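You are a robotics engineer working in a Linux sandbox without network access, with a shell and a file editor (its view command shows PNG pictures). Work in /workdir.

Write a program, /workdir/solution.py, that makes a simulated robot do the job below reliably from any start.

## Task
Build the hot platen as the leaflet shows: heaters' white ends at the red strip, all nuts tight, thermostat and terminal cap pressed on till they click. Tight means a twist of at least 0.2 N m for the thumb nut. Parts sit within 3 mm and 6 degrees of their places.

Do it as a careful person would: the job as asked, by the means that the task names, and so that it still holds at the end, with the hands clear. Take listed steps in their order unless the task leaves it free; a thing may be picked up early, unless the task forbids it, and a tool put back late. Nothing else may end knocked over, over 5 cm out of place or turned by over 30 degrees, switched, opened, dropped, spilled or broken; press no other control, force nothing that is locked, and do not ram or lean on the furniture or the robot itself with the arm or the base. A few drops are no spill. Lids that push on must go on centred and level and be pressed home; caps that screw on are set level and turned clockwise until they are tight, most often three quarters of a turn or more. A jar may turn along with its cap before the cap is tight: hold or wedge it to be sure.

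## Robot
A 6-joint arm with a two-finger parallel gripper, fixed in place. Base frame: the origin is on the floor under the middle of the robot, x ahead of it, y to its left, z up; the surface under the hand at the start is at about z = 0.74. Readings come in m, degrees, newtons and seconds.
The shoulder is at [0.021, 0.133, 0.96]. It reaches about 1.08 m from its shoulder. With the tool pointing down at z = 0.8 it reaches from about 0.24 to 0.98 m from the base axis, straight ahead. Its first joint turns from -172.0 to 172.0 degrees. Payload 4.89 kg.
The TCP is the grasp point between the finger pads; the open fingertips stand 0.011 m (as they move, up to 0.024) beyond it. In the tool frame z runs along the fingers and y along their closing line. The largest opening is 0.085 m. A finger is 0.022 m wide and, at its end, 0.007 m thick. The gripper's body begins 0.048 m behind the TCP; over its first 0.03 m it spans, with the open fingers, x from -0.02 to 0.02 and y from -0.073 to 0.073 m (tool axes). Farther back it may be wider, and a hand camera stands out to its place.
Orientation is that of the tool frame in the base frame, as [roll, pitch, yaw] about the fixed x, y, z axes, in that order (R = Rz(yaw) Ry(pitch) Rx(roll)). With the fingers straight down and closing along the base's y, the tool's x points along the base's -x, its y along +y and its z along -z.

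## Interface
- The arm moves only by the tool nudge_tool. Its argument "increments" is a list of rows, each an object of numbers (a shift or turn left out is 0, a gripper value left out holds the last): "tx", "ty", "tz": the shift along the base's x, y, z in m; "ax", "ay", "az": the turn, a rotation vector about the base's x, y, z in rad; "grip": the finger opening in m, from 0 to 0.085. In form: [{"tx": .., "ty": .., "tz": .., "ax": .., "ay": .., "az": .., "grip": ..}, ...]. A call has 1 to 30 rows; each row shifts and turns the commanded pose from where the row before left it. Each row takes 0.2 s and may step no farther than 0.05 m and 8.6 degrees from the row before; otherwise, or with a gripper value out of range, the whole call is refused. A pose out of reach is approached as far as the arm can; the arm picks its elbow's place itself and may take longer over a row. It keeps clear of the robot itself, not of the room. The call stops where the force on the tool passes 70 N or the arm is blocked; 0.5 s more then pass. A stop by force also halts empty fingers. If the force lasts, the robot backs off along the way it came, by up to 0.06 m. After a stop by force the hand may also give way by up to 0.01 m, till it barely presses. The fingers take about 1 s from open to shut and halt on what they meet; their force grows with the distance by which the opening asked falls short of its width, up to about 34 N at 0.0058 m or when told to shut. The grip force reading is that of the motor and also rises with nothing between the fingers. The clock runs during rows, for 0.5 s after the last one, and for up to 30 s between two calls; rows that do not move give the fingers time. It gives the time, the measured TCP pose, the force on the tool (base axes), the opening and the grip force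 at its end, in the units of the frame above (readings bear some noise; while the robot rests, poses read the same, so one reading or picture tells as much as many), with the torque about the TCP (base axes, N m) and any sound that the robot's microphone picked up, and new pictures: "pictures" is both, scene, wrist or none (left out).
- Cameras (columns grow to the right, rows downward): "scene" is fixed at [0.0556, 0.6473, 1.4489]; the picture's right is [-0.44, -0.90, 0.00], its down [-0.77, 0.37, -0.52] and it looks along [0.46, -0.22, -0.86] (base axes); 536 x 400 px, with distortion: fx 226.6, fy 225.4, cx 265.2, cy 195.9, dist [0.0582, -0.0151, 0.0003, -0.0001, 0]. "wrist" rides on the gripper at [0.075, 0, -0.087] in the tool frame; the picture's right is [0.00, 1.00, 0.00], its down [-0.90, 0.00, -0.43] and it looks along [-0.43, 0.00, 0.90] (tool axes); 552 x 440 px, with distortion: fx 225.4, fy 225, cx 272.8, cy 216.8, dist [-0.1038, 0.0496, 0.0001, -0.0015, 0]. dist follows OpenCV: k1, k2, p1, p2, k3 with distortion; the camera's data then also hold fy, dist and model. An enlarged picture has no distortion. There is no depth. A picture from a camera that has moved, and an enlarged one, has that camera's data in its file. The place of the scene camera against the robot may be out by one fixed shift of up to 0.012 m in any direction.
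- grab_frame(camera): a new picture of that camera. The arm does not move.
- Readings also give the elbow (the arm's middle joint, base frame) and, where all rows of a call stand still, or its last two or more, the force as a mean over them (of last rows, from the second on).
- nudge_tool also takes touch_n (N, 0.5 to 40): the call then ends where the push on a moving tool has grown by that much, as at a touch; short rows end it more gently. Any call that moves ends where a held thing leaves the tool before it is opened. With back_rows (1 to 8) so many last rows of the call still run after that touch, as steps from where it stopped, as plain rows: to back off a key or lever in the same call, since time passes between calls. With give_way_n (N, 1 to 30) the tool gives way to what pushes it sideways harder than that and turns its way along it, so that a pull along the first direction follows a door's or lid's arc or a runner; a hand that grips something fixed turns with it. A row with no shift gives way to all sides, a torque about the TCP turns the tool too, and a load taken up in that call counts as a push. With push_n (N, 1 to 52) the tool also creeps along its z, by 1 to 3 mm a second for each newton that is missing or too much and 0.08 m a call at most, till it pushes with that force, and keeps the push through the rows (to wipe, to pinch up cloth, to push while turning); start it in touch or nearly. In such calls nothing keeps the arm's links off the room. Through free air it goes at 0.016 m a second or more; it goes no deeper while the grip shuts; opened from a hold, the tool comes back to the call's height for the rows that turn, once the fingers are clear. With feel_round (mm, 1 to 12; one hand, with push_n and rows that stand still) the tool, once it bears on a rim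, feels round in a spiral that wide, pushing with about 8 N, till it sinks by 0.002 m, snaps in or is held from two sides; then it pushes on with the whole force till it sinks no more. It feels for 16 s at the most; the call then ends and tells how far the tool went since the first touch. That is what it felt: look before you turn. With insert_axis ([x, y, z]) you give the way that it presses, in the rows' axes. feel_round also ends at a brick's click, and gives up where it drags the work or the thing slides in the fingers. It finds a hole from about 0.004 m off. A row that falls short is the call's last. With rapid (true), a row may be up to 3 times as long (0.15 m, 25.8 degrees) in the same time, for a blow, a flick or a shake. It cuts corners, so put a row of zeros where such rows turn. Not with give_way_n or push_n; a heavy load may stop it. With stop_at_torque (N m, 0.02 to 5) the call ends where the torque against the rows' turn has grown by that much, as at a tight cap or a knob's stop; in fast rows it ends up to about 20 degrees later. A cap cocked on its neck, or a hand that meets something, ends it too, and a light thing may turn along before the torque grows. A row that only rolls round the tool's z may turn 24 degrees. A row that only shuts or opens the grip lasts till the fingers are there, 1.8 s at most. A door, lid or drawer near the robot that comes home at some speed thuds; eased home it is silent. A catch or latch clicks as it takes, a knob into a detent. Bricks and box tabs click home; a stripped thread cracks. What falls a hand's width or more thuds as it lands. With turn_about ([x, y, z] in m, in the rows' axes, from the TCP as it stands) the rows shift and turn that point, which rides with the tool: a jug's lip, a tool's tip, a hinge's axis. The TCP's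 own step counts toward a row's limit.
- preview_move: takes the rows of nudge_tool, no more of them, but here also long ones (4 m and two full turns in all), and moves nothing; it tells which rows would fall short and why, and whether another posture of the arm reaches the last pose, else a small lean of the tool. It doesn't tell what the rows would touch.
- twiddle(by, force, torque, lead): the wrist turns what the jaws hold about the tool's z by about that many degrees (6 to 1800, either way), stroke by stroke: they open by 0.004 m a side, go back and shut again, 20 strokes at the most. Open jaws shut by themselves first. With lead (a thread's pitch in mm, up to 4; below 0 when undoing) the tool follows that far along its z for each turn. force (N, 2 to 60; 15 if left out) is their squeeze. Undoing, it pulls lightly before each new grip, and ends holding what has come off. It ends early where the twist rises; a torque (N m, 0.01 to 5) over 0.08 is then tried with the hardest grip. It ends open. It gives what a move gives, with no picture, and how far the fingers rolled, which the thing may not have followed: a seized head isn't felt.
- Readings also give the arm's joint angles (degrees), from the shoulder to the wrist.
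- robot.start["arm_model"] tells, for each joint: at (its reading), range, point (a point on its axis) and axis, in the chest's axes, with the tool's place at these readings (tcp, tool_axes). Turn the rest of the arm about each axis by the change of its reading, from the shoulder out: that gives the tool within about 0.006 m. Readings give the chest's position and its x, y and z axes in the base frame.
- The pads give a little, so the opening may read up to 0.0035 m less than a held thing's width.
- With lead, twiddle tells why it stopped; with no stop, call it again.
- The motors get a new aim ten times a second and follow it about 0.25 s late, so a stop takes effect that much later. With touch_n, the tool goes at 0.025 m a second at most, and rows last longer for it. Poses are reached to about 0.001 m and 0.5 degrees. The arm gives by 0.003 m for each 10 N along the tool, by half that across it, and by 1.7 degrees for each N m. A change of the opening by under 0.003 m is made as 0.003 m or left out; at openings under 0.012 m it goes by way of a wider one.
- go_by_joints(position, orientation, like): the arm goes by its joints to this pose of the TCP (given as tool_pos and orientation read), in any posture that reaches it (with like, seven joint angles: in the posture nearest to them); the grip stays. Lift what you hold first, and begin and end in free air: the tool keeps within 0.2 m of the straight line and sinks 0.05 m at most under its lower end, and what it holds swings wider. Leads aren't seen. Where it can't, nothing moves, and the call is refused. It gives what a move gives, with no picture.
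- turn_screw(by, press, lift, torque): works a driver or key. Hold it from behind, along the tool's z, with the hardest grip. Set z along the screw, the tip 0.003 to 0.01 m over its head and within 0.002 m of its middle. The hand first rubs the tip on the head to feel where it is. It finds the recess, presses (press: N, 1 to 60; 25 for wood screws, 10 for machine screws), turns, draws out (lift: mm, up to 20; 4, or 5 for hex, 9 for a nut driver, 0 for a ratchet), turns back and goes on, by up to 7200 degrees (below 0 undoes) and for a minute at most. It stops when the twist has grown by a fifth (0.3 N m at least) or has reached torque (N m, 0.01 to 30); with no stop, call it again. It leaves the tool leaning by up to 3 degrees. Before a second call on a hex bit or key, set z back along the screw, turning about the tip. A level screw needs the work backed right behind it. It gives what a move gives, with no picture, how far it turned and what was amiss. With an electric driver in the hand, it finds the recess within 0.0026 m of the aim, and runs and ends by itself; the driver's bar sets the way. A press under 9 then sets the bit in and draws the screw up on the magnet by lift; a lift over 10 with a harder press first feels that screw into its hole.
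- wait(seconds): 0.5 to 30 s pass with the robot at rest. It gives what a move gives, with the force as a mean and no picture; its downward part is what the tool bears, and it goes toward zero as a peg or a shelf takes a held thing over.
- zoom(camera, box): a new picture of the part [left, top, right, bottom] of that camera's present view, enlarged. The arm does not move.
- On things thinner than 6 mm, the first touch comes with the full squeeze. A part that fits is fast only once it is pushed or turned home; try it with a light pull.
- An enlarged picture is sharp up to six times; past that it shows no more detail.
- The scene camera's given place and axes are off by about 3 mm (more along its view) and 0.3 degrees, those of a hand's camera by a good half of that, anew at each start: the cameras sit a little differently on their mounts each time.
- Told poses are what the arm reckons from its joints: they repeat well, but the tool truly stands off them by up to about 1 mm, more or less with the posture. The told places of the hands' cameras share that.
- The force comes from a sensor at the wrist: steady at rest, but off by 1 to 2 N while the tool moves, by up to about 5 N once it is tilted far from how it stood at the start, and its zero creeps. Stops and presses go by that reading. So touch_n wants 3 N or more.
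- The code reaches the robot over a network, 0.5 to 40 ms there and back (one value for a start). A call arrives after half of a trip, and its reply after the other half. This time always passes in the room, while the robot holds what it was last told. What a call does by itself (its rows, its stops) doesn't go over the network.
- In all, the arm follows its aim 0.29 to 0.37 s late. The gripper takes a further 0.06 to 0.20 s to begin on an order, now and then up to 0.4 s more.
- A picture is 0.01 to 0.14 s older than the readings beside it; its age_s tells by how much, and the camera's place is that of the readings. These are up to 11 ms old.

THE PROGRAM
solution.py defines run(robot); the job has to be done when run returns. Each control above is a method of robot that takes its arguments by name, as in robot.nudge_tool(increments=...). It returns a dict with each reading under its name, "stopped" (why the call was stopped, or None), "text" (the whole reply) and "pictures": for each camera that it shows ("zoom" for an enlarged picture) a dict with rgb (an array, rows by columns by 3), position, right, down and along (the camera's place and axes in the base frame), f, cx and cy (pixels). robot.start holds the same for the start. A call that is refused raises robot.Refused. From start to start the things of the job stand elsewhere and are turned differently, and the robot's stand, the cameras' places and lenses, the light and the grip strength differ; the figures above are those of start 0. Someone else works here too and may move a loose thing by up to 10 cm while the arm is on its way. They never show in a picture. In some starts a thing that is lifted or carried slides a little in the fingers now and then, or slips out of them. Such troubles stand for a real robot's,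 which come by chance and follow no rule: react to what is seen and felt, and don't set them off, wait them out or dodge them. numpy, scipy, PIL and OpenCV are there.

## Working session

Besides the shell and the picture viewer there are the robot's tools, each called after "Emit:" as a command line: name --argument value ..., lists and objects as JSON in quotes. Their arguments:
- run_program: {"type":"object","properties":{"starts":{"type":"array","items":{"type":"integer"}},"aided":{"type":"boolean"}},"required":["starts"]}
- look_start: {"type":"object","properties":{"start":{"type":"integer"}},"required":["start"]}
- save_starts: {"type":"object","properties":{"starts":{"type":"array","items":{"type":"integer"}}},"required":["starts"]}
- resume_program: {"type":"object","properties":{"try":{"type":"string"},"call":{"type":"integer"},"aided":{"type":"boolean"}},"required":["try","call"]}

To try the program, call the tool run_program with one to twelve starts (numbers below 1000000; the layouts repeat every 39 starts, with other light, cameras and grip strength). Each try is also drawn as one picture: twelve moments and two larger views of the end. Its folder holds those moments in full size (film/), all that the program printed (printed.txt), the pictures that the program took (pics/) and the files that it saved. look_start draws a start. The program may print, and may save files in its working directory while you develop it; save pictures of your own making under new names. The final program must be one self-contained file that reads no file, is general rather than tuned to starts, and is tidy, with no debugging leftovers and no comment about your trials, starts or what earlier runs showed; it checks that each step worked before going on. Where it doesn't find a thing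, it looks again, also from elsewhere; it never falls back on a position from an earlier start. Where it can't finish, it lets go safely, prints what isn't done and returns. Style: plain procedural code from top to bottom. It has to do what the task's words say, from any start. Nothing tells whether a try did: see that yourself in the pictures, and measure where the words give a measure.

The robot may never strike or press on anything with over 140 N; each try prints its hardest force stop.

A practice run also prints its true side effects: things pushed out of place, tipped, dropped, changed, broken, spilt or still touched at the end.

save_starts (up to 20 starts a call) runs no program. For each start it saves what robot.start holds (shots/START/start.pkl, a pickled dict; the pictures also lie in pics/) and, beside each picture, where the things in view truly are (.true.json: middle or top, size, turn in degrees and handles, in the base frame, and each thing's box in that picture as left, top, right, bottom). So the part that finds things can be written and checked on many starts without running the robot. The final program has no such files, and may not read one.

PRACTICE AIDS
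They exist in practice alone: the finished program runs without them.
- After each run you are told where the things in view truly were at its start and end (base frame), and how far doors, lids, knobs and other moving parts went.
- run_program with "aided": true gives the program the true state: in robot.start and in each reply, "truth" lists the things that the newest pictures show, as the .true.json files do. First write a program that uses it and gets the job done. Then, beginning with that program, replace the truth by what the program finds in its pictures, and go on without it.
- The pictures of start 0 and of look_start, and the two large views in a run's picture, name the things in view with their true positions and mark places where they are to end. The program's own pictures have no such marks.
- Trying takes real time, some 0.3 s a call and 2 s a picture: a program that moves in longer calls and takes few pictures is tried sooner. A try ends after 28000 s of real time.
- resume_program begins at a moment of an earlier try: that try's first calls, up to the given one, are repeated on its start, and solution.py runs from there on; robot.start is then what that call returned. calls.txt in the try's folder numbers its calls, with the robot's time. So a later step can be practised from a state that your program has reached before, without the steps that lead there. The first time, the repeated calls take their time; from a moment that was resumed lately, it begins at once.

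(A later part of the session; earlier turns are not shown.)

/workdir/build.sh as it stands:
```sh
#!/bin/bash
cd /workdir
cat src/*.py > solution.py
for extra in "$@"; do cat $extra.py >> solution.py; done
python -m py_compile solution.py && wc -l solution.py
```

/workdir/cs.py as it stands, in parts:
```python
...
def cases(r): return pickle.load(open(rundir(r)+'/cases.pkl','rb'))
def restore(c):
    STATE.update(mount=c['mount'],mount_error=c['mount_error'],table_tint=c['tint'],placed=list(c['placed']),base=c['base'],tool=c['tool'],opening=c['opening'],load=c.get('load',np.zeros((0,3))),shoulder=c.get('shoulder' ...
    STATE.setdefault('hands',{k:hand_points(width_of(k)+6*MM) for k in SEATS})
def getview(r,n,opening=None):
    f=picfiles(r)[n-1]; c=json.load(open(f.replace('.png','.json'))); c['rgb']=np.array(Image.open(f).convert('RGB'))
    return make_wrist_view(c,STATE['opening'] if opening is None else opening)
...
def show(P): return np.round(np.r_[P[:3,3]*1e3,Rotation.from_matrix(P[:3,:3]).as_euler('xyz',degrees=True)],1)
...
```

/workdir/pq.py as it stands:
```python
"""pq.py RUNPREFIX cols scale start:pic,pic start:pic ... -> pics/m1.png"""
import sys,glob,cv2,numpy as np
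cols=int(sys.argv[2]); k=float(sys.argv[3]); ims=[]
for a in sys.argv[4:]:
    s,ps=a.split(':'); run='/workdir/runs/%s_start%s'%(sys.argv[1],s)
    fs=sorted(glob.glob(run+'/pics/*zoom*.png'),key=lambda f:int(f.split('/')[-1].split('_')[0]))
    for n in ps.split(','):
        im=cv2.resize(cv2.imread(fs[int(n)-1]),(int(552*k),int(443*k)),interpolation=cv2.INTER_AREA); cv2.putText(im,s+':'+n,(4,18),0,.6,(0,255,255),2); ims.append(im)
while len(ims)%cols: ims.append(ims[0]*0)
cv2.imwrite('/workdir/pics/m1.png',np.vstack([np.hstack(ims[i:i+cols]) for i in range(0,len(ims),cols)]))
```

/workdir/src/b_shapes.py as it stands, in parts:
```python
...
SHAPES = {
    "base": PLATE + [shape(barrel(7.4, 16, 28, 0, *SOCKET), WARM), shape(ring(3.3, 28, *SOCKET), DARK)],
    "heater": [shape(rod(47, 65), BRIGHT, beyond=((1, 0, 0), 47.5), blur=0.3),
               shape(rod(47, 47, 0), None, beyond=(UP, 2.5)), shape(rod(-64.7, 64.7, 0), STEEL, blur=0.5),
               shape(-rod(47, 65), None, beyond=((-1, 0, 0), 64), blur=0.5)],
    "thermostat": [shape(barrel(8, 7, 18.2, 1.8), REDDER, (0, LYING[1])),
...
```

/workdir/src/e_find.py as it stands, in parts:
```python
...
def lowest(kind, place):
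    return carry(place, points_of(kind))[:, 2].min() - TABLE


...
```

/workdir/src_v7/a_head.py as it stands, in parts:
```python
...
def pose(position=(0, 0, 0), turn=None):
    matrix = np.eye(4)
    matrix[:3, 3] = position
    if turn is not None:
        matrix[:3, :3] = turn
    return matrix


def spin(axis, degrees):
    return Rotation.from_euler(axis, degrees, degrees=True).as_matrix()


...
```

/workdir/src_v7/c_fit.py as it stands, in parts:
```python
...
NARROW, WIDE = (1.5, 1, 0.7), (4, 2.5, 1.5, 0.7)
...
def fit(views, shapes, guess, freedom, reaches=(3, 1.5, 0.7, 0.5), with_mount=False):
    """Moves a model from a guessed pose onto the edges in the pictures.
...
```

Emit:
run_program --starts '[38,110,112,113]' --aided true

```text
start 38: the program ran to its end; ended at 1068 s after 563 calls; force stops 0; side effects: none; picture: runs/068_start38/film.png
truly, at the start (base frame, m): cartridge heater middle [0.56, -0.319, 0.758], turned 63.0 degrees; cartridge heater middle [0.605, -0.196, 0.758], turned 91.0 degrees; cartridge heater middle [0.604, -0.16, 0.758], turned 91.0 degrees; cartridge heater middle [0.603, -0.124, 0.758], turned 91.0 degrees; heat sensor middle [0.918, 0.013, 0.754], turned 156.0 degrees; copper clamp bar middle [0.886, -0.142, 0.745], turned 101.0 degrees; insulating block middle [0.645, -0.484, 0.746], turned -162.0 degrees; copper clamp bar middle [0.812, -0.192, 0.745], turned 91.0 degrees; insulating block middle [0.514, -0.345, 0.746], turned -144.0 degrees; platen cover middle [0.733, 0.451, 0.767], turned 118.0 degrees; white spacer middle [0.577, 0.111, 0.747], turned -36.0 degrees; white spacer middle [0.625, 0.262, 0.747], turned -117.0 degrees; white spacer middle [0.567, 0.154, 0.747], turned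 157.0 degrees; safety thermostat middle [0.636, 0.18, 0.749], turned 12.0 degrees; terminal cap middle [0.771, 0.16, 0.749], turned 63.0 degrees; thumb nut middle [0.845, 0.073, 0.747], turned -64.0 degrees
truly, at the end (base frame, m): platen cover middle [0.731, 0.032, 0.809], turned 90.0 degrees; terminal cap middle [0.676, 0.032, 0.822], turned -12.0 degrees; thumb nut middle [0.678, -0.042, 0.816], turned -179.0 degrees; thumb nut middle [0.714, 0.153, 0.747], turned 68.0 degrees; thumb nut middle [0.774, 0.223, 0.747], turned 37.0 degrees; heater plate middle [0.73, 0.03, 0.78], turned 90.0 degrees; sensor stand middle [0.595, -0.01, 0.75], turned 90.0 degrees; heater stand middle [0.605, -0.177, 0.749], turned 91.0 degrees; leaflet middle [0.388, -0.005, 0.873], turned 91.0 degrees
The platen is built.

start 110: the program ran to its end; ended at 1031 s after 561 calls; force stops 0; side effects: none; picture: runs/068_start110/film.png
truly, at the start (base frame, m): cartridge heater middle [0.254, 0.772, 0.758], turned -58.0 degrees; cartridge heater middle [0.498, 0.787, 0.758], turned -61.0 degrees; cartridge heater middle [0.515, 0.755, 0.758], turned -61.0 degrees; cartridge heater middle [0.532, 0.724, 0.758], turned -61.0 degrees; heat sensor middle [0.592, 0.639, 0.754], turned 170.0 degrees; copper clamp bar middle [0.303, 0.576, 0.745], turned 178.0 degrees; insulating block middle [0.271, 0.772, 0.746], turned 49.0 degrees; copper clamp bar middle [0.422, 0.634, 0.745], turned -27.0 degrees; insulating block middle [0.409, 0.943, 0.746], turned -121.0 degrees; platen cover middle [0.801, 0.276, 0.767], turned -129.0 degrees; white spacer middle [0.853, 0.54, 0.747], turned -164.0 degrees; white spacer middle [0.798, 0.592, 0.747], turned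 8.0 degrees; white spacer middle [0.645, 0.426, 0.747], turned 136.0 degrees; white spacer middle [0.752, 0.638, 0.747], turned 164.0 degrees; safety thermostat middle [0.668, 0.567, 0.749], turned -1.0 degrees; terminal cap middle [0.613, 0.267, 0.749], turned -151.0 degrees
truly, at the end (base frame, m): platen cover middle [0.565, 0.523, 0.809], turned -44.0 degrees; terminal cap middle [0.603, 0.562, 0.822], turned -136.0 degrees; thumb nut middle [0.462, 0.459, 0.747], turned -152.0 degrees; thumb nut middle [0.57, 0.3, 0.747], turned 28.0 degrees; thumb nut middle [0.72, 0.503, 0.747], turned -40.0 degrees; thumb nut middle [0.551, 0.611, 0.816], turned 144.0 degrees; heater plate middle [0.565, 0.523, 0.78], turned -45.0 degrees; sensor stand middle [0.633, 0.647, 0.75], turned -45.0 degrees; heater stand middle [0.506, 0.771, 0.749], turned -61.0 degrees; leaflet middle [0.854, 0.741, 0.873], turned -44.0 degrees
The platen is built.

start 112: the program ran to its end; ended at 1125 s after 592 calls; force stops 0; side effects: none; picture: runs/068_start112/film.png
truly, at the start (base frame, m): cartridge heater middle [0.362, 0.763, 0.746], turned 124.0 degrees; cartridge heater middle [0.454, 0.729, 0.758], turned -39.0 degrees; cartridge heater middle [0.482, 0.706, 0.758], turned -39.0 degrees; cartridge heater middle [0.51, 0.684, 0.758], turned -39.0 degrees; heat sensor middle [0.39, 0.431, 0.754], turned 154.0 degrees; copper clamp bar middle [0.355, 0.624, 0.745], turned -45.0 degrees; insulating block middle [0.299, 0.754, 0.746], turned 47.0 degrees; copper clamp bar middle [0.399, 0.64, 0.745], turned -45.0 degrees; insulating block middle [0.178, 0.827, 0.746], turned 174.0 degrees; platen cover middle [0.96, 0.306, 0.767], turned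 -175.0 degrees; white spacer middle [0.535, 0.791, 0.747], turned 155.0 degrees; white spacer middle [0.571, 0.269, 0.747], turned -150.0 degrees; white spacer middle [0.797, 0.412, 0.747], turned -10.0 degrees; white spacer middle [0.665, 0.305, 0.747], turned -68.0 degrees; safety thermostat middle [0.729, 0.625, 0.749], turned -40.0 degrees; terminal cap middle [0.717, 0.255, 0.749], turned -67.0 degrees
truly, at the end (base frame, m): platen cover middle [0.566, 0.523, 0.808], turned -45.0 degrees; terminal cap middle [0.605, 0.562, 0.822], turned -33.0 degrees; thumb nut middle [0.529, 0.351, 0.747], turned 168.0 degrees; thumb nut middle [0.582, 0.333, 0.747], turned -107.0 degrees; thumb nut middle [0.551, 0.611, 0.815], turned -21.0 degrees; thumb nut middle [0.752, 0.385, 0.747], turned -154.0 degrees; heater plate middle [0.566, 0.523, 0.78], turned -45.0 degrees; sensor stand middle [0.633, 0.647, 0.75], turned -45.0 degrees; heater stand middle [0.468, 0.717, 0.749], turned -39.0 degrees; leaflet middle [0.787, 0.776, 0.873], turned -48.0 degrees
The platen is built.

start 113: the program ran to its end; ended at 1075 s after 573 calls; force stops 0; side effects: none; picture: runs/068_start113/film.png
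truly, at the start (base frame, m): cartridge heater middle [0.423, 0.65, 0.752], turned 88.0 degrees; cartridge heater middle [0.477, 0.608, 0.758], turned -53.0 degrees; cartridge heater middle [0.499, 0.579, 0.758], turned -53.0 degrees; cartridge heater middle [0.521, 0.551, 0.758], turned -53.0 degrees; heat sensor middle [0.607, 0.675, 0.754], turned 51.0 degrees; copper clamp bar middle [0.374, 0.546, 0.745], turned -56.0 degrees; insulating block middle [0.55, 0.796, 0.746], turned 5.0 degrees; copper clamp bar middle [0.335, 0.501, 0.745], turned -40.0 degrees; insulating block middle [0.235, 0.742, 0.746], turned 36.0 degrees; platen cover middle [0.963, 0.209, 0.767], turned -135.0 degrees; white spacer middle [0.756, 0.142, 0.747], turned -13.0 degrees; white spacer middle [0.809, 0.515, 0.747], turned -48.0 degrees; white spacer middle [0.784, 0.471, 0.747], turned -16.0 degrees; safety thermostat middle [0.73, 0.46, 0.749], turned -131.0 degrees; terminal cap middle [0.764, 0.237, 0.749], turned 107.0 degrees; thumb nut middle [0.545, 0.289, 0.747], turned 157.0 degrees
truly, at the end (base frame, m): platen cover middle [0.601, 0.418, 0.808], turned -45.0 degrees; terminal cap middle [0.64, 0.456, 0.822], turned 124.0 degrees; thumb nut middle [0.545, 0.289, 0.747], turned 157.0 degrees; thumb nut middle [0.587, 0.505, 0.815], turned -61.0 degrees; thumb nut middle [0.739, 0.367, 0.747], turned 14.0 degrees; thumb nut middle [0.721, 0.274, 0.747], turned -69.0 degrees; heater plate middle [0.601, 0.418, 0.78], turned -45.0 degrees; sensor stand middle [0.668, 0.541, 0.75], turned -45.0 degrees; heater stand middle [0.489, 0.594, 0.749], turned -53.0 degrees; leaflet middle [0.852, 0.664, 0.873], turned -41.0 degrees
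The platen is built.
```

```bash
cd /workdir && python sm.py 068 160 && rm -rf src_v8 && cp -r src src_v8 && ./build.sh dev
```

```text
== 068_start38 1068 c563 p166 END 17 | The platen is built.
   125s p33 heater ok: cr6
   384s p75 bar NO: refitNO 0.00@p76 TAKEFAIL@p76
   722s p136 cover NO: FINISHFAIL@p141
   772s p144 cover ok: recov[0,0,0] s0.30@p142 <tilt0 z40>
== 068_start110 1030 c561 p160 END 17 | The platen is built.
   675s p124 cover NO: FINISHFAIL@p129
   723s p132 cover ok: recov[0,0,0] s0.31@p130 <tilt0 z41>
   767s p138 nut NO: refitNO 0.01@p139 TAKEFAIL@p139
== 068_start112 1125 c592 p172 END 17 | The platen is built.
   118s p29 heater NO: c23.3 cr6 set_down
   393s p75 bar NO: refitNO 0.02@p76 TAKEFAIL@p76
   778s p142 cover NO: FINISHFAIL@p147
   822s p150 cover ok: recov[0,0,0] s0.26@p148 <tilt0 z42>
== 068_start113 1075 c573 p169 END 17 | The platen is built.
   201s p43 heater NO: c17.6 set_down
   740s p139 cover NO: FINISHFAIL@p144
   783s p147 cover ok: recov[0,0,0] s0.27@p145 <tilt0 z40>
1955 solution.py
```

Emit:
run_program --starts '[149,150,151,152,153,154,194,189,233,192,193,272]' --aided true

```text
start 149: the program ran to its end; ended at 1698 s after 701 calls; force stops 0; side effects: none; picture: runs/069_start149/film.png
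truly, at the start (base frame, m): cartridge heater middle [0.254, 0.773, 0.758], turned -58.0 degrees; cartridge heater middle [0.497, 0.787, 0.758], turned -61.0 degrees; cartridge heater middle [0.515, 0.755, 0.758], turned -61.0 degrees; cartridge heater middle [0.532, 0.724, 0.758], turned -61.0 degrees; heat sensor middle [0.592, 0.639, 0.754], turned 170.0 degrees; copper clamp bar middle [0.303, 0.576, 0.745], turned 178.0 degrees; insulating block middle [0.27, 0.772, 0.746], turned 49.0 degrees; copper clamp bar middle [0.422, 0.634, 0.745], turned -27.0 degrees; insulating block middle [0.409, 0.943, 0.746], turned -121.0 degrees; platen cover middle [0.801, 0.276, 0.767], turned -129.0 degrees; white spacer middle [0.798, 0.592, 0.747], turned 8.0 degrees; white spacer middle [0.645, 0.427, 0.747], turned 136.0 degrees; white spacer middle [0.752, 0.638, 0.747], turned 164.0 degrees; safety thermostat middle [0.668, 0.567, 0.749], turned -1.0 degrees; terminal cap middle [0.613, 0.268, 0.749], turned -151.0 degrees; thumb nut middle [0.462, 0.459, 0.747], turned -152.0 degrees
truly, at the end (base frame, m): platen cover middle [0.564, 0.524, 0.808], turned -45.0 degrees; terminal cap middle [0.603, 0.563, 0.822], turned -135.0 degrees; thumb nut middle [0.579, 0.436, 0.815], turned 160.0 degrees; thumb nut middle [0.551, 0.611, 0.816], turned -89.0 degrees; thumb nut middle [0.653, 0.51, 0.816], turned 133.0 degrees; thumb nut middle [0.477, 0.538, 0.815], turned -40.0 degrees; heater plate middle [0.565, 0.524, 0.78], turned -45.0 degrees; sensor stand middle [0.633, 0.647, 0.75], turned -45.0 degrees; heater stand middle [0.506, 0.771, 0.749], turned -61.0 degrees; leaflet middle [0.854, 0.742, 0.873], turned -44.0 degrees
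The platen is built.

start 150: the program ran to its end; ended at 817 s after 530 calls; force stops 0; side effects: none; picture: runs/069_start150/film.png
truly, at the start (base frame, m): cartridge heater middle [0.74, 0.029, 0.758], turned -90.0 degrees; cartridge heater middle [0.74, -0.007, 0.758], turned -90.0 degrees; cartridge heater middle [0.74, -0.043, 0.758], turned -90.0 degrees; cartridge heater middle [0.74, -0.079, 0.758], turned -90.0 degrees; heat sensor middle [0.894, -0.322, 0.754], turned 110.0 degrees; copper clamp bar middle [0.491, -0.169, 0.745], turned -66.0 degrees; insulating block middle [0.763, 0.124, 0.746], turned -170.0 degrees; copper clamp bar middle [0.556, 0.015, 0.745], turned 54.0 degrees; insulating block middle [0.572, 0.21, 0.746], turned -15.0 degrees; platen cover middle [0.817, -0.596, 0.767], turned 0.0 degrees; white spacer middle [0.609, -0.342, 0.747], turned -115.0 degrees; white spacer middle [0.502, -0.376, 0.747], turned 124.0 degrees; white spacer middle [0.794, -0.432, 0.747], turned -8.0 degrees; safety thermostat middle [0.795, -0.281, 0.749], turned 176.0 degrees; terminal cap middle [0.625, -0.511, 0.749], turned 124.0 degrees; thumb nut middle [0.503, -0.327, 0.747], turned -90.0 degrees
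truly, at the end (base frame, m): cartridge heater middle [0.671, -0.277, 0.762], turned -90.0 degrees; cartridge heater middle [0.671, -0.181, 0.762], turned -90.0 degrees; cartridge heater middle [0.672, -0.211, 0.762], turned -90.0 degrees; cartridge heater middle [0.672, -0.247, 0.762], turned -90.0 degrees; heat sensor middle [0.637, -0.224, 0.769], turned 37.0 degrees; insulating block middle [0.724, -0.229, 0.785], turned 90.0 degrees; insulating block middle [0.62, -0.23, 0.785], turned -90.0 degrees; platen cover middle [0.817, -0.596, 0.767], turned 0.0 degrees; white spacer middle [0.609, -0.342, 0.747], turned -115.0 degrees; white spacer middle [0.724, -0.157, 0.798], turned -163.0 degrees; white spacer middle [0.863, -0.07, 0.747], turned 22.0 degrees; white spacer middle [0.724, -0.301, 0.798], turned -7.0 degrees; safety thermostat middle [0.692, -0.229, 0.775], turned 179.0 degrees; terminal cap middle [0.625, -0.511, 0.749], turned 124.0 degrees; thumb nut middle [0.503, -0.327, 0.747], turned -90.0 degrees; thumb nut middle [0.548, -0.393, 0.747], turned -46.0 degrees
Not done: sensor (1), spacer (2), cover (1), nut (4), cap (1)

start 151: the program ran to its end; ended at 1704 s after 671 calls; force stops 0; side effects: none; picture: runs/069_start151/film.png
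truly, at the start (base frame, m): cartridge heater middle [0.362, 0.763, 0.746], turned 124.0 degrees; cartridge heater middle [0.454, 0.729, 0.758], turned -39.0 degrees; cartridge heater middle [0.482, 0.706, 0.758], turned -39.0 degrees; cartridge heater middle [0.51, 0.684, 0.758], turned -39.0 degrees; heat sensor middle [0.39, 0.431, 0.754], turned 154.0 degrees; copper clamp bar middle [0.355, 0.624, 0.745], turned -45.0 degrees; insulating block middle [0.299, 0.754, 0.746], turned 47.0 degrees; copper clamp bar middle [0.399, 0.64, 0.745], turned -45.0 degrees; insulating block middle [0.178, 0.827, 0.746], turned 174.0 degrees; platen cover middle [0.96, 0.306, 0.767], turned -175.0 degrees; white spacer middle [0.535, 0.791, 0.747], turned 155.0 degrees; white spacer middle [0.571, 0.269, 0.747], turned -150.0 degrees; white spacer middle [0.797, 0.412, 0.747], turned -10.0 degrees; white spacer middle [0.665, 0.305, 0.747], turned -68.0 degrees; safety thermostat middle [0.729, 0.625, 0.749], turned -40.0 degrees; terminal cap middle [0.717, 0.255, 0.749], turned -67.0 degrees
truly, at the end (base frame, m): platen cover middle [0.565, 0.524, 0.808], turned -45.0 degrees; terminal cap middle [0.604, 0.563, 0.822], turned -36.0 degrees; thumb nut middle [0.478, 0.538, 0.815], turned 161.0 degrees; thumb nut middle [0.58, 0.436, 0.815], turned 174.0 degrees; thumb nut middle [0.654, 0.51, 0.815], turned -33.0 degrees; thumb nut middle [0.552, 0.611, 0.815], turned -115.0 degrees; heater plate middle [0.566, 0.524, 0.78], turned -45.0 degrees; sensor stand middle [0.633, 0.647, 0.75], turned -45.0 degrees; heater stand middle [0.468, 0.717, 0.749], turned -39.0 degrees; leaflet middle [0.787, 0.776, 0.873], turned -48.0 degrees
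The platen is built.

start 152: the program ran to its end; ended at 1760 s after 685 calls; force stops 0; side effects: none; picture: runs/069_start152/film.png
truly, at the start (base frame, m): cartridge heater middle [0.423, 0.65, 0.752], turned 88.0 degrees; cartridge heater middle [0.478, 0.608, 0.758], turned -53.0 degrees; cartridge heater middle [0.5, 0.579, 0.758], turned -53.0 degrees; cartridge heater middle [0.521, 0.551, 0.758], turned -53.0 degrees; heat sensor middle [0.607, 0.674, 0.754], turned 51.0 degrees; copper clamp bar middle [0.375, 0.546, 0.745], turned -56.0 degrees; insulating block middle [0.551, 0.796, 0.746], turned 5.0 degrees; copper clamp bar middle [0.335, 0.501, 0.745], turned -40.0 degrees; insulating block middle [0.236, 0.742, 0.746], turned 36.0 degrees; platen cover middle [0.963, 0.209, 0.767], turned -135.0 degrees; white spacer middle [0.756, 0.142, 0.747], turned -13.0 degrees; white spacer middle [0.809, 0.514, 0.747], turned -48.0 degrees; white spacer middle [0.783, 0.352, 0.747], turned 51.0 degrees; white spacer middle [0.785, 0.47, 0.747], turned -16.0 degrees; safety thermostat middle [0.73, 0.46, 0.749], turned -131.0 degrees; terminal cap middle [0.764, 0.236, 0.749], turned 107.0 degrees
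truly, at the end (base frame, m): platen cover middle [0.601, 0.417, 0.808], turned -45.0 degrees; terminal cap middle [0.639, 0.455, 0.822], turned 126.0 degrees; thumb nut middle [0.614, 0.329, 0.815], turned 78.0 degrees; thumb nut middle [0.688, 0.403, 0.815], turned -71.0 degrees; thumb nut middle [0.586, 0.505, 0.815], turned 104.0 degrees; thumb nut middle [0.513, 0.431, 0.815], turned -75.0 degrees; heater plate middle [0.6, 0.417, 0.78], turned -45.0 degrees; sensor stand middle [0.668, 0.541, 0.75], turned -45.0 degrees; heater stand middle [0.489, 0.594, 0.749], turned -53.0 degrees; leaflet middle [0.853, 0.664, 0.873], turned -41.0 degrees
The platen is built.

start 153: the program ran to its end; ended at 187 s after 138 calls; force stops 0; side effects: none; picture: runs/069_start153/film.png
truly, at the start (base frame, m): cartridge heater middle [0.287, 0.806, 0.75], turned -168.0 degrees; cartridge heater middle [0.343, 0.716, 0.758], turned -44.0 degrees; cartridge heater middle [0.369, 0.691, 0.758], turned -44.0 degrees; cartridge heater middle [0.411, 0.608, 0.746], turned -45.0 degrees; heat sensor middle [0.258, 0.491, 0.754], turned -12.0 degrees; copper clamp bar middle [0.337, 0.386, 0.745], turned -66.0 degrees; insulating block middle [0.144, 0.715, 0.746], turned 42.0 degrees; copper clamp bar middle [0.255, 0.571, 0.745], turned 145.0 degrees; insulating block middle [0.203, 0.952, 0.746], turned -168.0 degrees; platen cover middle [0.841, 0.328, 0.767], turned 11.0 degrees; white spacer middle [0.522, 0.671, 0.747], turned -145.0 degrees; white spacer middle [0.577, 0.649, 0.747], turned -95.0 degrees; safety thermostat middle [0.551, 0.55, 0.749], turned 112.0 degrees; terminal cap middle [0.522, 0.335, 0.749], turned -54.0 degrees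; thumb nut middle [0.477, 0.313, 0.747], turned 83.0 degrees; thumb nut middle [0.457, 0.259, 0.747], turned -48.0 degrees
truly, at the end (base frame, m): cartridge heater middle [0.287, 0.806, 0.75], turned -168.0 degrees; cartridge heater middle [0.343, 0.716, 0.758], turned -44.0 degrees; cartridge heater middle [0.369, 0.691, 0.758], turned -44.0 degrees; cartridge heater middle [0.411, 0.608, 0.746], turned -45.0 degrees; heat sensor middle [0.258, 0.491, 0.754], turned -12.0 degrees; copper clamp bar middle [0.337, 0.386, 0.745], turned -66.0 degrees; insulating block middle [0.144, 0.715, 0.746], turned 42.0 degrees; copper clamp bar middle [0.255, 0.571, 0.745], turned 145.0 degrees; insulating block middle [0.203, 0.952, 0.746], turned -168.0 degrees; platen cover middle [0.841, 0.328, 0.767], turned 11.0 degrees; white spacer middle [0.522, 0.223, 0.747], turned 39.0 degrees; white spacer middle [0.522, 0.671, 0.747], turned -145.0 degrees; white spacer middle [0.62, 0.391, 0.747], turned 73.0 degrees; white spacer middle [0.577, 0.649, 0.747], turned -95.0 degrees; safety thermostat middle [0.551, 0.55, 0.749], turned 112.0 degrees; thumb nut middle [0.477, 0.313, 0.747], turned 83.0 degrees
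Not done: heater (4), thermostat (1), sensor (1), bar (2), block (2), spacer (4), cover (1), nut (4), cap (1)

start 154: the program ran to its end; ended at 1706 s after 689 calls; force stops 0; side effects: none; picture: runs/069_start154/film.png
truly, at the start (base frame, m): cartridge heater middle [0.398, 0.773, 0.758], turned -47.0 degrees; cartridge heater middle [0.327, 0.803, 0.746], turned 115.0 degrees; cartridge heater middle [0.447, 0.72, 0.758], turned -47.0 degrees; cartridge heater middle [0.472, 0.694, 0.758], turned -47.0 degrees; heat sensor middle [0.249, 0.558, 0.754], turned -125.0 degrees; copper clamp bar middle [0.332, 0.493, 0.745], turned 152.0 degrees; insulating block middle [0.181, 0.933, 0.746], turned 84.0 degrees; copper clamp bar middle [0.128, 0.691, 0.745], turned -41.0 degrees; insulating block middle [0.269, 0.858, 0.746], turned 43.0 degrees; platen cover middle [0.776, 0.406, 0.767], turned -142.0 degrees; white spacer middle [0.601, 0.238, 0.747], turned 172.0 degrees; white spacer middle [0.633, 0.341, 0.747], turned -63.0 degrees; white spacer middle [0.614, 0.596, 0.747], turned 130.0 degrees; white spacer middle [0.67, 0.629, 0.747], turned 126.0 degrees; terminal cap middle [0.559, 0.397, 0.749], turned -46.0 degrees; thumb nut middle [0.411, 0.368, 0.747], turned -132.0 degrees
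truly, at the end (base frame, m): platen cover middle [0.494, 0.524, 0.808], turned -45.0 degrees; terminal cap middle [0.533, 0.563, 0.822], turned -1.0 degrees; thumb nut middle [0.481, 0.611, 0.815], turned -136.0 degrees; thumb nut middle [0.508, 0.435, 0.815], turned -111.0 degrees; thumb nut middle [0.407, 0.538, 0.815], turned 19.0 degrees; thumb nut middle [0.582, 0.509, 0.815], turned -48.0 degrees; heater plate middle [0.494, 0.523, 0.78], turned -45.0 degrees; sensor stand middle [0.562, 0.647, 0.75], turned -45.0 degrees; heater stand middle [0.435, 0.733, 0.749], turned -47.0 degrees; leaflet middle [0.728, 0.766, 0.873], turned -44.0 degrees
The platen is built.

start 194: the program ran to its end; ended at 1744 s after 721 calls; force stops 0; side effects: none; picture: runs/069_start194/film.png
truly, at the start (base frame, m): cartridge heater middle [0.56, -0.319, 0.758], turned 63.0 degrees; cartridge heater middle [0.605, -0.196, 0.758], turned 91.0 degrees; cartridge heater middle [0.604, -0.16, 0.758], turned 91.0 degrees; cartridge heater middle [0.603, -0.124, 0.758], turned 91.0 degrees; heat sensor middle [0.918, 0.013, 0.754], turned 156.0 degrees; copper clamp bar middle [0.886, -0.142, 0.745], turned 101.0 degrees; insulating block middle [0.645, -0.484, 0.746], turned -162.0 degrees; copper clamp bar middle [0.812, -0.192, 0.745], turned 91.0 degrees; insulating block middle [0.514, -0.345, 0.746], turned -144.0 degrees; platen cover middle [0.733, 0.451, 0.767], turned 118.0 degrees; white spacer middle [0.577, 0.111, 0.747], turned -36.0 degrees; white spacer middle [0.898, 0.209, 0.747], turned 167.0 degrees; white spacer middle [0.625, 0.262, 0.747], turned -117.0 degrees; white spacer middle [0.567, 0.154, 0.747], turned 157.0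 degrees; safety thermostat middle [0.636, 0.18, 0.749], turned 12.0 degrees; terminal cap middle [0.771, 0.16, 0.749], turned 63.0 degrees
truly, at the end (base frame, m): platen cover middle [0.729, 0.029, 0.808], turned 90.0 degrees; terminal cap middle [0.674, 0.029, 0.822], turned -12.0 degrees; thumb nut middle [0.781, -0.043, 0.815], turned -122.0 degrees; thumb nut middle [0.782, 0.101, 0.815], turned 66.0 degrees; thumb nut middle [0.677, -0.042, 0.816], turned -146.0 degrees; thumb nut middle [0.678, 0.102, 0.816], turned -166.0 degrees; heater plate middle [0.729, 0.03, 0.78], turned 90.0 degrees; sensor stand middle [0.595, -0.01, 0.75], turned 90.0 degrees; heater stand middle [0.604, -0.178, 0.749], turned 91.0 degrees; leaflet middle [0.388, -0.005, 0.873], turned 91.0 degrees
The platen is built.

start 189: the program ran to its end; ended at 1715 s after 648 calls; force stops 0; side effects: none; picture: runs/069_start189/film.png
truly, at the start (base frame, m): cartridge heater middle [0.74, 0.029, 0.758], turned -90.0 degrees; cartridge heater middle [0.74, -0.007, 0.758], turned -90.0 degrees; cartridge heater middle [0.74, -0.043, 0.758], turned -90.0 degrees; cartridge heater middle [0.74, -0.079, 0.758], turned -90.0 degrees; copper clamp bar middle [0.491, -0.169, 0.745], turned -66.0 degrees; insulating block middle [0.763, 0.124, 0.746], turned -170.0 degrees; copper clamp bar middle [0.556, 0.015, 0.745], turned 54.0 degrees; insulating block middle [0.572, 0.21, 0.746], turned -15.0 degrees; platen cover middle [0.817, -0.596, 0.767], turned 0.0 degrees; white spacer middle [0.609, -0.342, 0.747], turned -115.0 degrees; white spacer middle [0.502, -0.376, 0.747], turned 124.0 degrees; white spacer middle [0.863, -0.07, 0.747], turned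 22.0 degrees; white spacer middle [0.794, -0.432, 0.747], turned -8.0 degrees; safety thermostat middle [0.795, -0.281, 0.749], turned 176.0 degrees; terminal cap middle [0.625, -0.511, 0.749], turned 124.0 degrees; thumb nut middle [0.503, -0.327, 0.747], turned -90.0 degrees
truly, at the end (base frame, m): platen cover middle [0.671, -0.229, 0.808], turned -90.0 degrees; terminal cap middle [0.726, -0.229, 0.822], turned 138.0 degrees; thumb nut middle [0.618, -0.157, 0.815], turned -98.0 degrees; thumb nut middle [0.618, -0.301, 0.815], turned -98.0 degrees; thumb nut middle [0.722, -0.157, 0.815], turned -18.0 degrees; thumb nut middle [0.722, -0.301, 0.815], turned -28.0 degrees; heater plate middle [0.67, -0.229, 0.78], turned -90.0 degrees; sensor stand middle [0.805, -0.19, 0.75], turned -90.0 degrees; heater stand middle [0.74, -0.025, 0.749], turned -90.0 degrees; leaflet middle [1.021, -0.202, 0.873], turned -91.0 degrees
The platen is built.

start 233: the program ran to its end; ended at 1685 s after 693 calls; force stops 0; side effects: none; picture: runs/069_start233/film.png
truly, at the start (base frame, m): cartridge heater middle [0.56, -0.319, 0.758], turned 63.0 degrees; cartridge heater middle [0.605, -0.196, 0.758], turned 91.0 degrees; cartridge heater middle [0.604, -0.16, 0.758], turned 91.0 degrees; cartridge heater middle [0.603, -0.124, 0.758], turned 91.0 degrees; heat sensor middle [0.918, 0.013, 0.754], turned 156.0 degrees; copper clamp bar middle [0.886, -0.142, 0.745], turned 101.0 degrees; insulating block middle [0.645, -0.484, 0.746], turned -162.0 degrees; copper clamp bar middle [0.812, -0.192, 0.745], turned 91.0 degrees; insulating block middle [0.514, -0.345, 0.746], turned -144.0 degrees; platen cover middle [0.733, 0.451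, 0.767], turned 118.0 degrees; white spacer middle [0.577, 0.111, 0.747], turned -36.0 degrees; white spacer middle [0.898, 0.209, 0.747], turned 167.0 degrees; white spacer middle [0.625, 0.262, 0.747], turned -117.0 degrees; white spacer middle [0.567, 0.154, 0.747], turned 157.0 degrees; safety thermostat middle [0.636, 0.18, 0.749], turned 12.0 degrees; terminal cap middle [0.771, 0.16, 0.749], turned 63.0 degrees
truly, at the end (base frame, m): platen cover middle [0.729, 0.03, 0.808], turned 90.0 degrees; terminal cap middle [0.674, 0.03, 0.822], turned -11.0 degrees; thumb nut middle [0.677, 0.102, 0.815], turned -87.0 degrees; thumb nut middle [0.781, 0.102, 0.815], turned 53.0 degrees; thumb nut middle [0.677, -0.042, 0.815], turned 58.0 degrees; thumb nut middle [0.781, -0.042, 0.815], turned -13.0 degrees; heater plate middle [0.729, 0.03, 0.78], turned 90.0 degrees; sensor stand middle [0.595, -0.01, 0.75], turned 90.0 degrees; heater stand middle [0.604, -0.177, 0.749], turned 91.0 degrees; leaflet middle [0.388, -0.005, 0.873], turned 91.0 degrees
The platen is built.

start 192: the program ran to its end; ended at 1733 s after 709 calls; force stops 0; side effects: none; picture: runs/069_start192/film.png
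truly, at the start (base frame, m): cartridge heater middle [0.287, 0.806, 0.75], turned -168.0 degrees; cartridge heater middle [0.343, 0.716, 0.758], turned -44.0 degrees; cartridge heater middle [0.369, 0.691, 0.758], turned -44.0 degrees; cartridge heater middle [0.411, 0.608, 0.746], turned -45.0 degrees; heat sensor middle [0.258, 0.491, 0.754], turned -12.0 degrees; copper clamp bar middle [0.337, 0.386, 0.745], turned -66.0 degrees; insulating block middle [0.144, 0.715, 0.746], turned 42.0 degrees; copper clamp bar middle [0.255, 0.571, 0.745], turned 145.0 degrees; insulating block middle [0.203, 0.952, 0.746], turned -168.0 degrees; platen cover middle [0.841, 0.328, 0.767], turned 11.0 degrees; white spacer middle [0.522, 0.223, 0.747], turned 39.0 degrees; white spacer middle [0.522, 0.671, 0.747], turned -145.0 degrees; white spacer middle [0.62, 0.391, 0.747], turned 73.0 degrees; white spacer middle [0.577, 0.649, 0.747], turned -95.0 degrees; safety thermostat middle [0.551, 0.55, 0.749], turned 112.0 degrees; terminal cap middle [0.522, 0.335, 0.749], turned -54.0 degrees
truly, at the end (base frame, m): platen cover middle [0.459, 0.487, 0.808], turned -45.0 degrees; terminal cap middle [0.498, 0.526, 0.822], turned -31.0 degrees; thumb nut middle [0.372, 0.503, 0.816], turned -77.0 degrees; thumb nut middle [0.547, 0.473, 0.815], turned -51.0 degrees; thumb nut middle [0.446, 0.576, 0.816], turned -117.0 degrees; thumb nut middle [0.473, 0.4, 0.815], turned -106.0 degrees; heater plate middle [0.459, 0.488, 0.78], turned -45.0 degrees; sensor stand middle [0.527, 0.612, 0.75], turned -45.0 degrees; heater stand middle [0.356, 0.703, 0.749], turned -44.0 degrees; leaflet middle [0.719, 0.719, 0.873], turned -40.0 degrees
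The platen is built.

start 193: the program ran to its end; ended at 1675 s after 669 calls; force stops 0; side effects: none; picture: runs/069_start193/film.png
truly, at the start (base frame, m): cartridge heater middle [0.398, 0.773, 0.758], turned -47.0 degrees; cartridge heater middle [0.327, 0.803, 0.746], turned 115.0 degrees; cartridge heater middle [0.447, 0.72, 0.758], turned -47.0 degrees; cartridge heater middle [0.471, 0.694, 0.758], turned -47.0 degrees; heat sensor middle [0.248, 0.558, 0.754], turned -125.0 degrees; copper clamp bar middle [0.332, 0.493, 0.745], turned 152.0 degrees; insulating block middle [0.181, 0.933, 0.746], turned 84.0 degrees; copper clamp bar middle [0.127, 0.691, 0.745], turned -41.0 degrees; insulating block middle [0.268, 0.858, 0.746], turned 43.0 degrees; platen cover middle [0.776, 0.406, 0.767], turned -142.0 degrees; white spacer middle [0.6, 0.239, 0.747], turned 172.0 degrees; white spacer middle [0.633, 0.341, 0.747], turned -63.0 degrees; white spacer middle [0.614, 0.596, 0.747], turned 130.0 degrees; white spacer middle [0.67, 0.629, 0.747], turned 126.0 degrees; safety thermostat middle [0.689, 0.523, 0.749], turned 121.0 degrees; terminal cap middle [0.559, 0.397, 0.749], turned -46.0 degrees
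truly, at the end (base frame, m): platen cover middle [0.494, 0.524, 0.808], turned -45.0 degrees; terminal cap middle [0.533, 0.563, 0.822], turned 2.0 degrees; thumb nut middle [0.508, 0.436, 0.816], turned -23.0 degrees; thumb nut middle [0.481, 0.611, 0.815], turned 1.0 degrees; thumb nut middle [0.582, 0.509, 0.816], turned 177.0 degrees; thumb nut middle [0.407, 0.538, 0.815], turned -13.0 degrees; heater plate middle [0.494, 0.523, 0.78], turned -45.0 degrees; sensor stand middle [0.562, 0.647, 0.75], turned -45.0 degrees; heater stand middle [0.435, 0.734, 0.749], turned -47.0 degrees; leaflet middle [0.728, 0.766, 0.873], turned -44.0 degrees
The platen is built.

start 272: the program ran to its end; ended at 1718 s after 665 calls; force stops 0; side effects: none; picture: runs/069_start272/film.png
truly, at the start (base frame, m): cartridge heater middle [0.56, -0.319, 0.758], turned 63.0 degrees; cartridge heater middle [0.605, -0.196, 0.758], turned 91.0 degrees; cartridge heater middle [0.604, -0.16, 0.758], turned 91.0 degrees; cartridge heater middle [0.603, -0.124, 0.758], turned 91.0 degrees; copper clamp bar middle [0.886, -0.142, 0.745], turned 101.0 degrees; insulating block middle [0.645, -0.484, 0.746], turned -162.0 degrees; copper clamp bar middle [0.812, -0.192, 0.745], turned 91.0 degrees; insulating block middle [0.514, -0.345, 0.746], turned -144.0 degrees; platen cover middle [0.733, 0.451, 0.767], turned 117.0 degrees; white spacer middle [0.577, 0.11, 0.747], turned -36.0 degrees; white spacer middle [0.898, 0.209, 0.747], turned 167.0 degrees; white spacer middle [0.625, 0.261, 0.747], turned -117.0 degrees; white spacer middle [0.567, 0.154, 0.747], turned 157.0 degrees; safety thermostat middle [0.636, 0.18, 0.749], turned 12.0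 degrees; terminal cap middle [0.771, 0.159, 0.749], turned 63.0 degrees; thumb nut middle [0.845, 0.073, 0.747], turned -64.0 degrees
truly, at the end (base frame, m): platen cover middle [0.731, 0.031, 0.808], turned 90.0 degrees; terminal cap middle [0.676, 0.03, 0.822], turned -16.0 degrees; thumb nut middle [0.782, 0.103, 0.815], turned -34.0 degrees; thumb nut middle [0.678, 0.102, 0.815], turned 10.0 degrees; thumb nut middle [0.679, -0.042, 0.815], turned 49.0 degrees; thumb nut middle [0.783, -0.041, 0.815], turned -14.0 degrees; heater plate middle [0.73, 0.03, 0.78], turned 90.0 degrees; sensor stand middle [0.595, -0.01, 0.75], turned 90.0 degrees; heater stand middle [0.604, -0.178, 0.749], turned 91.0 degrees; leaflet middle [0.388, -0.005, 0.873], turned 91.0 degrees
The platen is built.
```

```bash
cd /workdir && python sm.py 069 200 | cut -c1-200; head -30 runs/069_start153/log.txt | cut -c1-170
```

```text
== 069_start149 1698 c701 p194 END 20 | The platen is built.
   167s p36 heater NO: cinf set_down
  1192s p162 nut NO: refitNO 0.00@p163 TAKEFAIL@p163
== 069_start150 817 c530 p177 END 11 | Not done: sensor (1), spacer (2), cover (1), nut (4), cap (1)
   346s p66 bar NO: LEFT THE@c225
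   626s p109 spacer NO: refitNO 0.01@p110 TAKEFAIL@p110
  end: sensor n126 n128 SURVEY@p128 n145 SURVEY@p145 n176 n177
== 069_start151 1704 c671 p176 END 20 | The platen is built.
    74s p22 heater ok: c17.7 cr6
== 069_start152 1760 c685 p190 END 20 | The platen is built.
   165s p36 heater NO: c29.8 set_down
  1705s p182 cap ok: press_on_top
== 069_start153 187 c138 p68 END [] | Not done: heater (4), thermostat (1), sensor (1), bar (2), block (2), spacer (4), cover (1), nut (4), cap (1)
  end: base n18 SURVEY@p18 n36 SURVEY@p36 n68
== 069_start154 1706 c689 p188 END 20 | The platen is built.
   431s p80 block NO: feel FINISHFAIL@p85
   490s p88 block ok: <tilt5 z48>
== 069_start189 1715 c648 p175 END 20 | The platen is built.
== 069_start192 1733 c709 p201 END 20 | The platen is built.
    76s p24 heater NO: c18.8 refitNO 0.08@p26 TAKEFAIL@p26
    98s p29 heater NO: cinf cinf shove
   178s p43 heater NO: LEFT THE@c116
   579s p108 block ok: c14.3 c14.3
  1680s p193 cap ok: press_on_top
== 069_start193 1675 c669 p185 END 20 | The platen is built.
   345s p64 bar NO: refitNO 0.32@p65 TAKEFAIL@p65
  1612s p177 cap ok: press_on_top
== 069_start194 1744 c721 p207 END 20 | The platen is built.
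   338s p66 bar NO: refitNO 0.01@p67 TAKEFAIL@p67
   422s p82 bar NO: LEFT THE@c263
   543s p103 block ok: slid[0,0,-2,0,3,0] s0.98@p105
   751s p143 spacer ok: n133 n136 n139 n140 n141
   841s p156 nut NO: LEFT THE@c514
== 069_start233 1685 c693 p192 END 20 | The platen is built.
   122s p31 heater ok: cr4
   342s p66 bar NO: refitNO 0.00@p67 TAKEFAIL@p67
   490s p95 block NO: THUD@c319 LEFT THE@c319
   521s p99 block ok: slid[-1,0,-2,0,3,0] s0.99@p101 feel
== 069_start272 1718 c665 p181 END 20 | The platen is built.
     0 c0 p0 table_bearings  -> [ -2778 100227] 
     2 c1 p0 > survey (0.6,0.92) -8
    14 c13 p6     drift [ 0.11  0.3  -0.56] [ 0.01 -0.08  0.06]
    20 c19 p9     drift [ 0.41 -0.05  0.11] [ 0.   -0.1  -0.02]
    32 c29 p14     drift [-0.46  0.22 -0.11] [ 0.05 -0.01  0.02]
    36 c33 p16 survey  -> None 
    36 c33 p16 sightings ({},{},{},{},{},{}) base -> (([509 533 760],136)) [4s cpu]
    36 c33 p16 > inspect base [509 533 760]
    45 c35 p17  sightings ({}) base -> (([509 537 760],136)) 
    47 c37 p18  identify ([560.8 587.7 739.4 -1.4 -0.5 134.9],0.255)
    47 c37 p18  identify ([557.6 590.6 741.7 -0.8 0.1 134.9],0.243)
    47 c37 p18 inspect  -> None 
    47 c37 p18 > survey (0.6,0.92) -3
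    70 c55 p27     drift [ 0.4   0.2  -0.28] [-0.02 -0.11  0.05]
    88 c69 p34 survey  -> None 
    88 c69 p34 sightings ({},{},{},{},{},{}) base -> (([508 534 760],136)) [4s cpu]
    88 c69 p34 > inspect base [508 534 760]
    96 c71 p35  sightings ({}) base -> (([510 536 760],136)) 
    99 c73 p36  identify ([560.8 587.7 736.4 -1.4 -0.7 134.9],0.156)
    99 c73 p36  identify ([561.1 586.9 738.6 -0.4 -0.4 134.8],0.25)
    99 c73 p36 inspect  -> None 
    99 c73 p36 > survey (0.48,0.75,1) 10
   116 c87 p43     drift [ 0.14  0.65 -0.1 ] [ 0.02 -0.03  0.03]
   164 c129 p64     drift [ 0.22  0.16 -0.53] [ 0.05 -0.13  0.02]
   169 c133 p66 survey  -> None 
   169 c133 p66 sightings ({},{},{},{},{},{}) base -> (([511 535 760],136)) [7s cpu]
   169 c133 p66 > inspect base [511 535 760]
   181 c135 p67  sightings ({}) base -> (([509 537 760],136)) 
   184 c137 p68  identify ([556.8 591.2 739.4 -1. -0.2 134.9],0.231)
   184 c137 p68  identify ([557.2 590.7 740.6 -0.6 0.3 134.9],0.244)
```

```bash
cd /workdir && awk '/> inspect spacer/{n++} n>=2{print}' runs/069_start150/log.txt | grep -v -E "drift|vs truth|best 0.00" | head -48 | sed 's/  */ /g' | cut -c1-170
```

```text
 621 c379 p107 > inspect spacer [ 795 -432 752]
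 623 c381 p108 sightings ({}) spacer -> (([ 614 -344 752],0),([ 793 -432 752],0),([ 735 -518 752],0),([ 738 -311 762],0)) 
 626 c383 p109 identify ([ 793.5 -432.4 740.3 -0.1 -0.1 0. ],0.969)
 626 c383 p109 identify ([ 793.4 -432.5 740.4 -0.1 -0.1 0. ],0.969)
 626 c383 p109 inspect -> ([ 793.4 -432.5 740. 0. 0. 0. ],({},{})) 
 626 c383 p109 > add_part spacer [ 793.4 -432.5 740. 0. 0. 0. ] ({},{})
 626 c383 p109 plan_grasp -> (1.21,[ 793.4 -432.5 767.4 180. 0. 135. ],1,[ 722.8 -301.6 817.8 -180. 0. 149.6]) 
 634 c387 p110 refit NOT SEEN best 0.01 of 3
 634 c387 p110 take -> None 
 634 c387 p110 add_part -> False 
 638 c389 p111 recover_base -> True 
 638 c389 p111 recover_base [-0.4 0.1 -0. 0. -0. 0.2] best 0.74 of 3
 638 c389 p111 > inspect spacer [ 793 -432 747]
 640 c391 p112 sightings ({}) spacer -> (([ 851 -418 752],0),([ 613 -344 752],0),([ 739 -311 762],0),([ 734 -518 752],0)) 
 642 c393 p113 sightings ({}) spacer -> (([ 851 -418 752],0),([ 740 -310 762],0)) 
 645 c395 p114 identify ([ 851.5 -418.5 740.2 -0.2 -0.1 0. ],0.995)
 645 c395 p114 identify ([ 851.5 -418.5 740.3 -0.2 -0.1 0. ],0.99)
 645 c395 p114 inspect -> ([ 851.5 -418.5 740. 0. 0. 0. ],({},{})) 
 645 c395 p114 > add_part spacer [ 851.5 -418.5 740. 0. 0. 0. ] ({},{})
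 645 c395 p114 plan_grasp -> (1.08,[ 851.5 -418.5 767.4 180. 0. 150. ],1,[ 723.1 -301.1 817.8 -180. 0. 149.8]) 
 653 c399 p115 refit d[ 0.2 0.1 0. 0. -0. -0.1] best 0.98 of 3
 659 c402 p115 take -> [ 0.2 -0. 27.1 180. -0.4 180. ] 
 664 c404 p115 skirt_platen -> 
 666 c406 p116 measure_held [ 0.1 -0.6 27.1 -179.8 -0.4 180. ] d[ 0.1 -0.6 -0. 0.2 0. 0. ] best 0.73 of 4
 666 c407 p117 track_base [ 0.1 -0.1 -0. 0. -0. 0. ] best 0.64 of 3
 666 c408 p118 aim_at [ 0. -0.2 -0. -0. -0. -0. ] best 0.97 of 1
 673 c412 p118 line_up -> ([ 0.1 -0.6 27.1 -179.8 -0.4 180. ],[ 723.1 -300.5 817.6 -179.8 0.4 149.8]) 
 673 c412 p118 start [ 0.1 0.1 32.4 -179.8 0.5 149.8]
 677 c414 p118 lower -> True 
 680 c417 p119 track_base [-0. 0.2 -0. 0. -0. -0.1] best 0.62 of 3
 680 c418 p120 offset_in_seat spacer (72,52,51,0) 0 -> [-0.1 0.2 0.9 -0.1 0. 0. ] 
 680 c418 p120 offset_in_seat best 0.59 of 3
 680 c418 p120 finish -> True 
 680 c418 p120 add_part -> True 
 684 c420 p121 recover_base -> True 
 684 c420 p121 recover_base [ 0.7 0.1 -0. 0. 0. -0.2] best 0.79 of 1
 684 c421 p122 track_base [-0.4 -0.4 -0. 0. -0. 0. ] best 0.77 of 1
 686 c424 p124 track_base [ 0.2 0.2 0. 0. -0. 0.1] best 0.67 of 3
 686 c425 p125 offset_in_seat sensor (0,-20,17,0) 0 -> None 
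 686 c425 p125 offset_in_seat best 0.67 of 6
 686 c425 p125 recheck -> False 
 686 c425 p125 sightings ({},{},{},{},{},{}) sensor -> (([ 897 -321 760],0)) 
 686 c425 p125 > inspect sensor [ 897 -321 760]
 689 c427 p126 sightings ({}) sensor -> () 
 689 c427 p126 inspect -> None 
 689 c427 p126 > inspect sensor [ 671 -229 739]
 691 c429 p127 sightings ({}) sensor -> (([ 641 -229 772],0)) 
 693 c431 p128 identify ([ 644.9 -209.5 771.4 -175.3 87.9 75.3],0.26)
```

```bash
cd /workdir && awk '/> add_part bar/{n++} n>=1{print}' runs/069_start150/log.txt | grep -v -E "drift|vs truth|best 0.00|identify|sightings|line_up|plan_grasp" | head -36 | sed 's/  */ /g' | cut -c1-150; python pq.py 069 4 0.55 150:68,69,76,81,111,125 153:17,18; cat > t74.py <<'E'
from cs import *
r='069_start153'; c=cases(r)[0]; restore(c)
vs=[getview(r,k,.085) for k in (17,18)]
T=pose([.459,.488,.74],spin('z',-45))
for V in (vs[:1],vs[1:],vs):
    P,s=fit(V,SHAPES['base'],T,(4,4,4,1,1,4),(9,6)+WIDE); print(show(P),s,lowest('base',P))
E
python t74.py
```

```text
 346 c218 p66 > add_part bar [ 490.1 -169. 740. 0. 0. 113.7] ({},{})
 356 c222 p67 refit d[ 0.3 -0.2 -0.2 -0. -0. 0. ] best 0.96 of 3
 361 c225 p67 . nudge_tool {} [-151.4 38.7 -2.3] F [-0.3, 0.2, -1.6] [-0.62, 0.3, -1.12] 0.0 stopped in row 5: the held thing left the tool; the comma
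 361 c225 p67 take -> [ 23.4 0. 25.7 180. 0.3 0. ] 
 364 c227 p67 add_part -> False 
 367 c229 p68 recover_base -> True 
 367 c229 p68 recover_base [-0.5 0.1 0. -0. -0. 0. ] best 0.84 of 11
 367 c229 p68 > inspect bar [ 499 -190 740]
 372 c233 p70 inspect -> ([ 491. -168.7 740. 0. 0. 111.9],({},{})) 
 372 c233 p70 > add_part bar [ 491. -168.7 740. 0. 0. 111.9] ({},{})
 379 c237 p71 refit d[ 0.4 0.6 -0.1 -0. 0. 0. ] best 0.99 of 3
 384 c240 p71 take -> [ 23.7 -0. 26.2 180. 0.1 0. ] 
 390 c242 p72 measure_held [ 23.9 -0.6 26.4 179.9 0.2 0.1] d[ 0.1 0.6 -0.2 -0.1 -0.2 -0.1] best 0.87 of 9
 390 c243 p73 track_base [ 0.1 0.4 0. 0. -0. -0.2] best 0.80 of 1
 399 c249 p73 start [ -0.2 0.1 53.8 179.9 0.2 89.6]
 403 c251 p73 . nudge_tool {'touch_n': 5} [-0.3 -0.1 36.7] F [0.2, -0.6, -3.4] 0.0181 stopped in row 5: the force on the tool changed by as much as wa
 404 c252 p73 . nudge_tool {'push_n': 5} [-0.2 -0.2 36.7] F [-1.7, 0.8, 5.0] [-1.23, 0.33, 3.25] 0.0181 
 410 c254 p73 . nudge_tool {'push_n': 8, 'feel_round': 1.5} [-0.3 0.6 0.3] F [-0.3, -0.7, -3.2] [-0.69, 0.0, 1.27] 0.0181 stopped in row 3: it sank an
 410 c254 p73 lower -> True 
 413 c257 p74 track_base [-0.2 -0.3 0. 0. -0. -0. ] best 0.69 of 3
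 413 c258 p75 offset_in_seat bar (0,52,28.6,0) 0 -> [-0.2 0.3 0.1 -0.3 -0.5 -0.1] 
 413 c258 p75 offset_in_seat best 0.92 of 6
 413 c258 p75 finish -> True 
 413 c258 p75 add_part -> True 
 415 c260 p76 recover_base -> True 
 415 c260 p76 recover_base [-0.1 0. -0. -0. -0. 0.1] best 0.83 of 16
 415 c261 p77 track_base [ 0.3 0.1 -0. -0. -0. 0. ] best 0.78 of 1
 415 c262 p78 offset_in_seat sensor (0,-20,17,0) 0 -> [-0. -0.2 -1.1 -0.4 -0.1 -0. ] 
 415 c262 p78 offset_in_seat best 0.76 of 3
 415 c262 p78 recheck -> True 
 415 c262 p78 > inspect bar [557 17 752]
 421 c266 p80 inspect -> ([555.6 14.6 740. 0. 0. 54.3],({},{})) 
 421 c266 p80 > add_part bar [555.6 14.6 740. 0. 0. 54.3] ({},{})
 431 c270 p81 refit d[-0.1 -0.3 -0.2 0. 0.1 0. ] best 0.94 of 3
 436 c273 p81 take -> [ 16.7 0. 25.6 180. 0.2 180. ] 
 442 c275 p82 measure_held [ 16.7 -0.6 26.6 179.9 0.7 -179.8] d[-0.1 -0.6 -1.1 -0.1 -0.5 -0.2] best 1.00 of 9
[459.6 486.7 734.6   0.2  -0.1 -45.1] 0.7063711911357341 -0.005427678355748644
[459.3 486.4 734.9   0.2   0.  -45.1] 0.7972508591065293 -0.005058423916991739
[459.5 486.7 734.6   0.3  -0.1 -45.1] 0.7611710323574731 -0.005446774126058207
```

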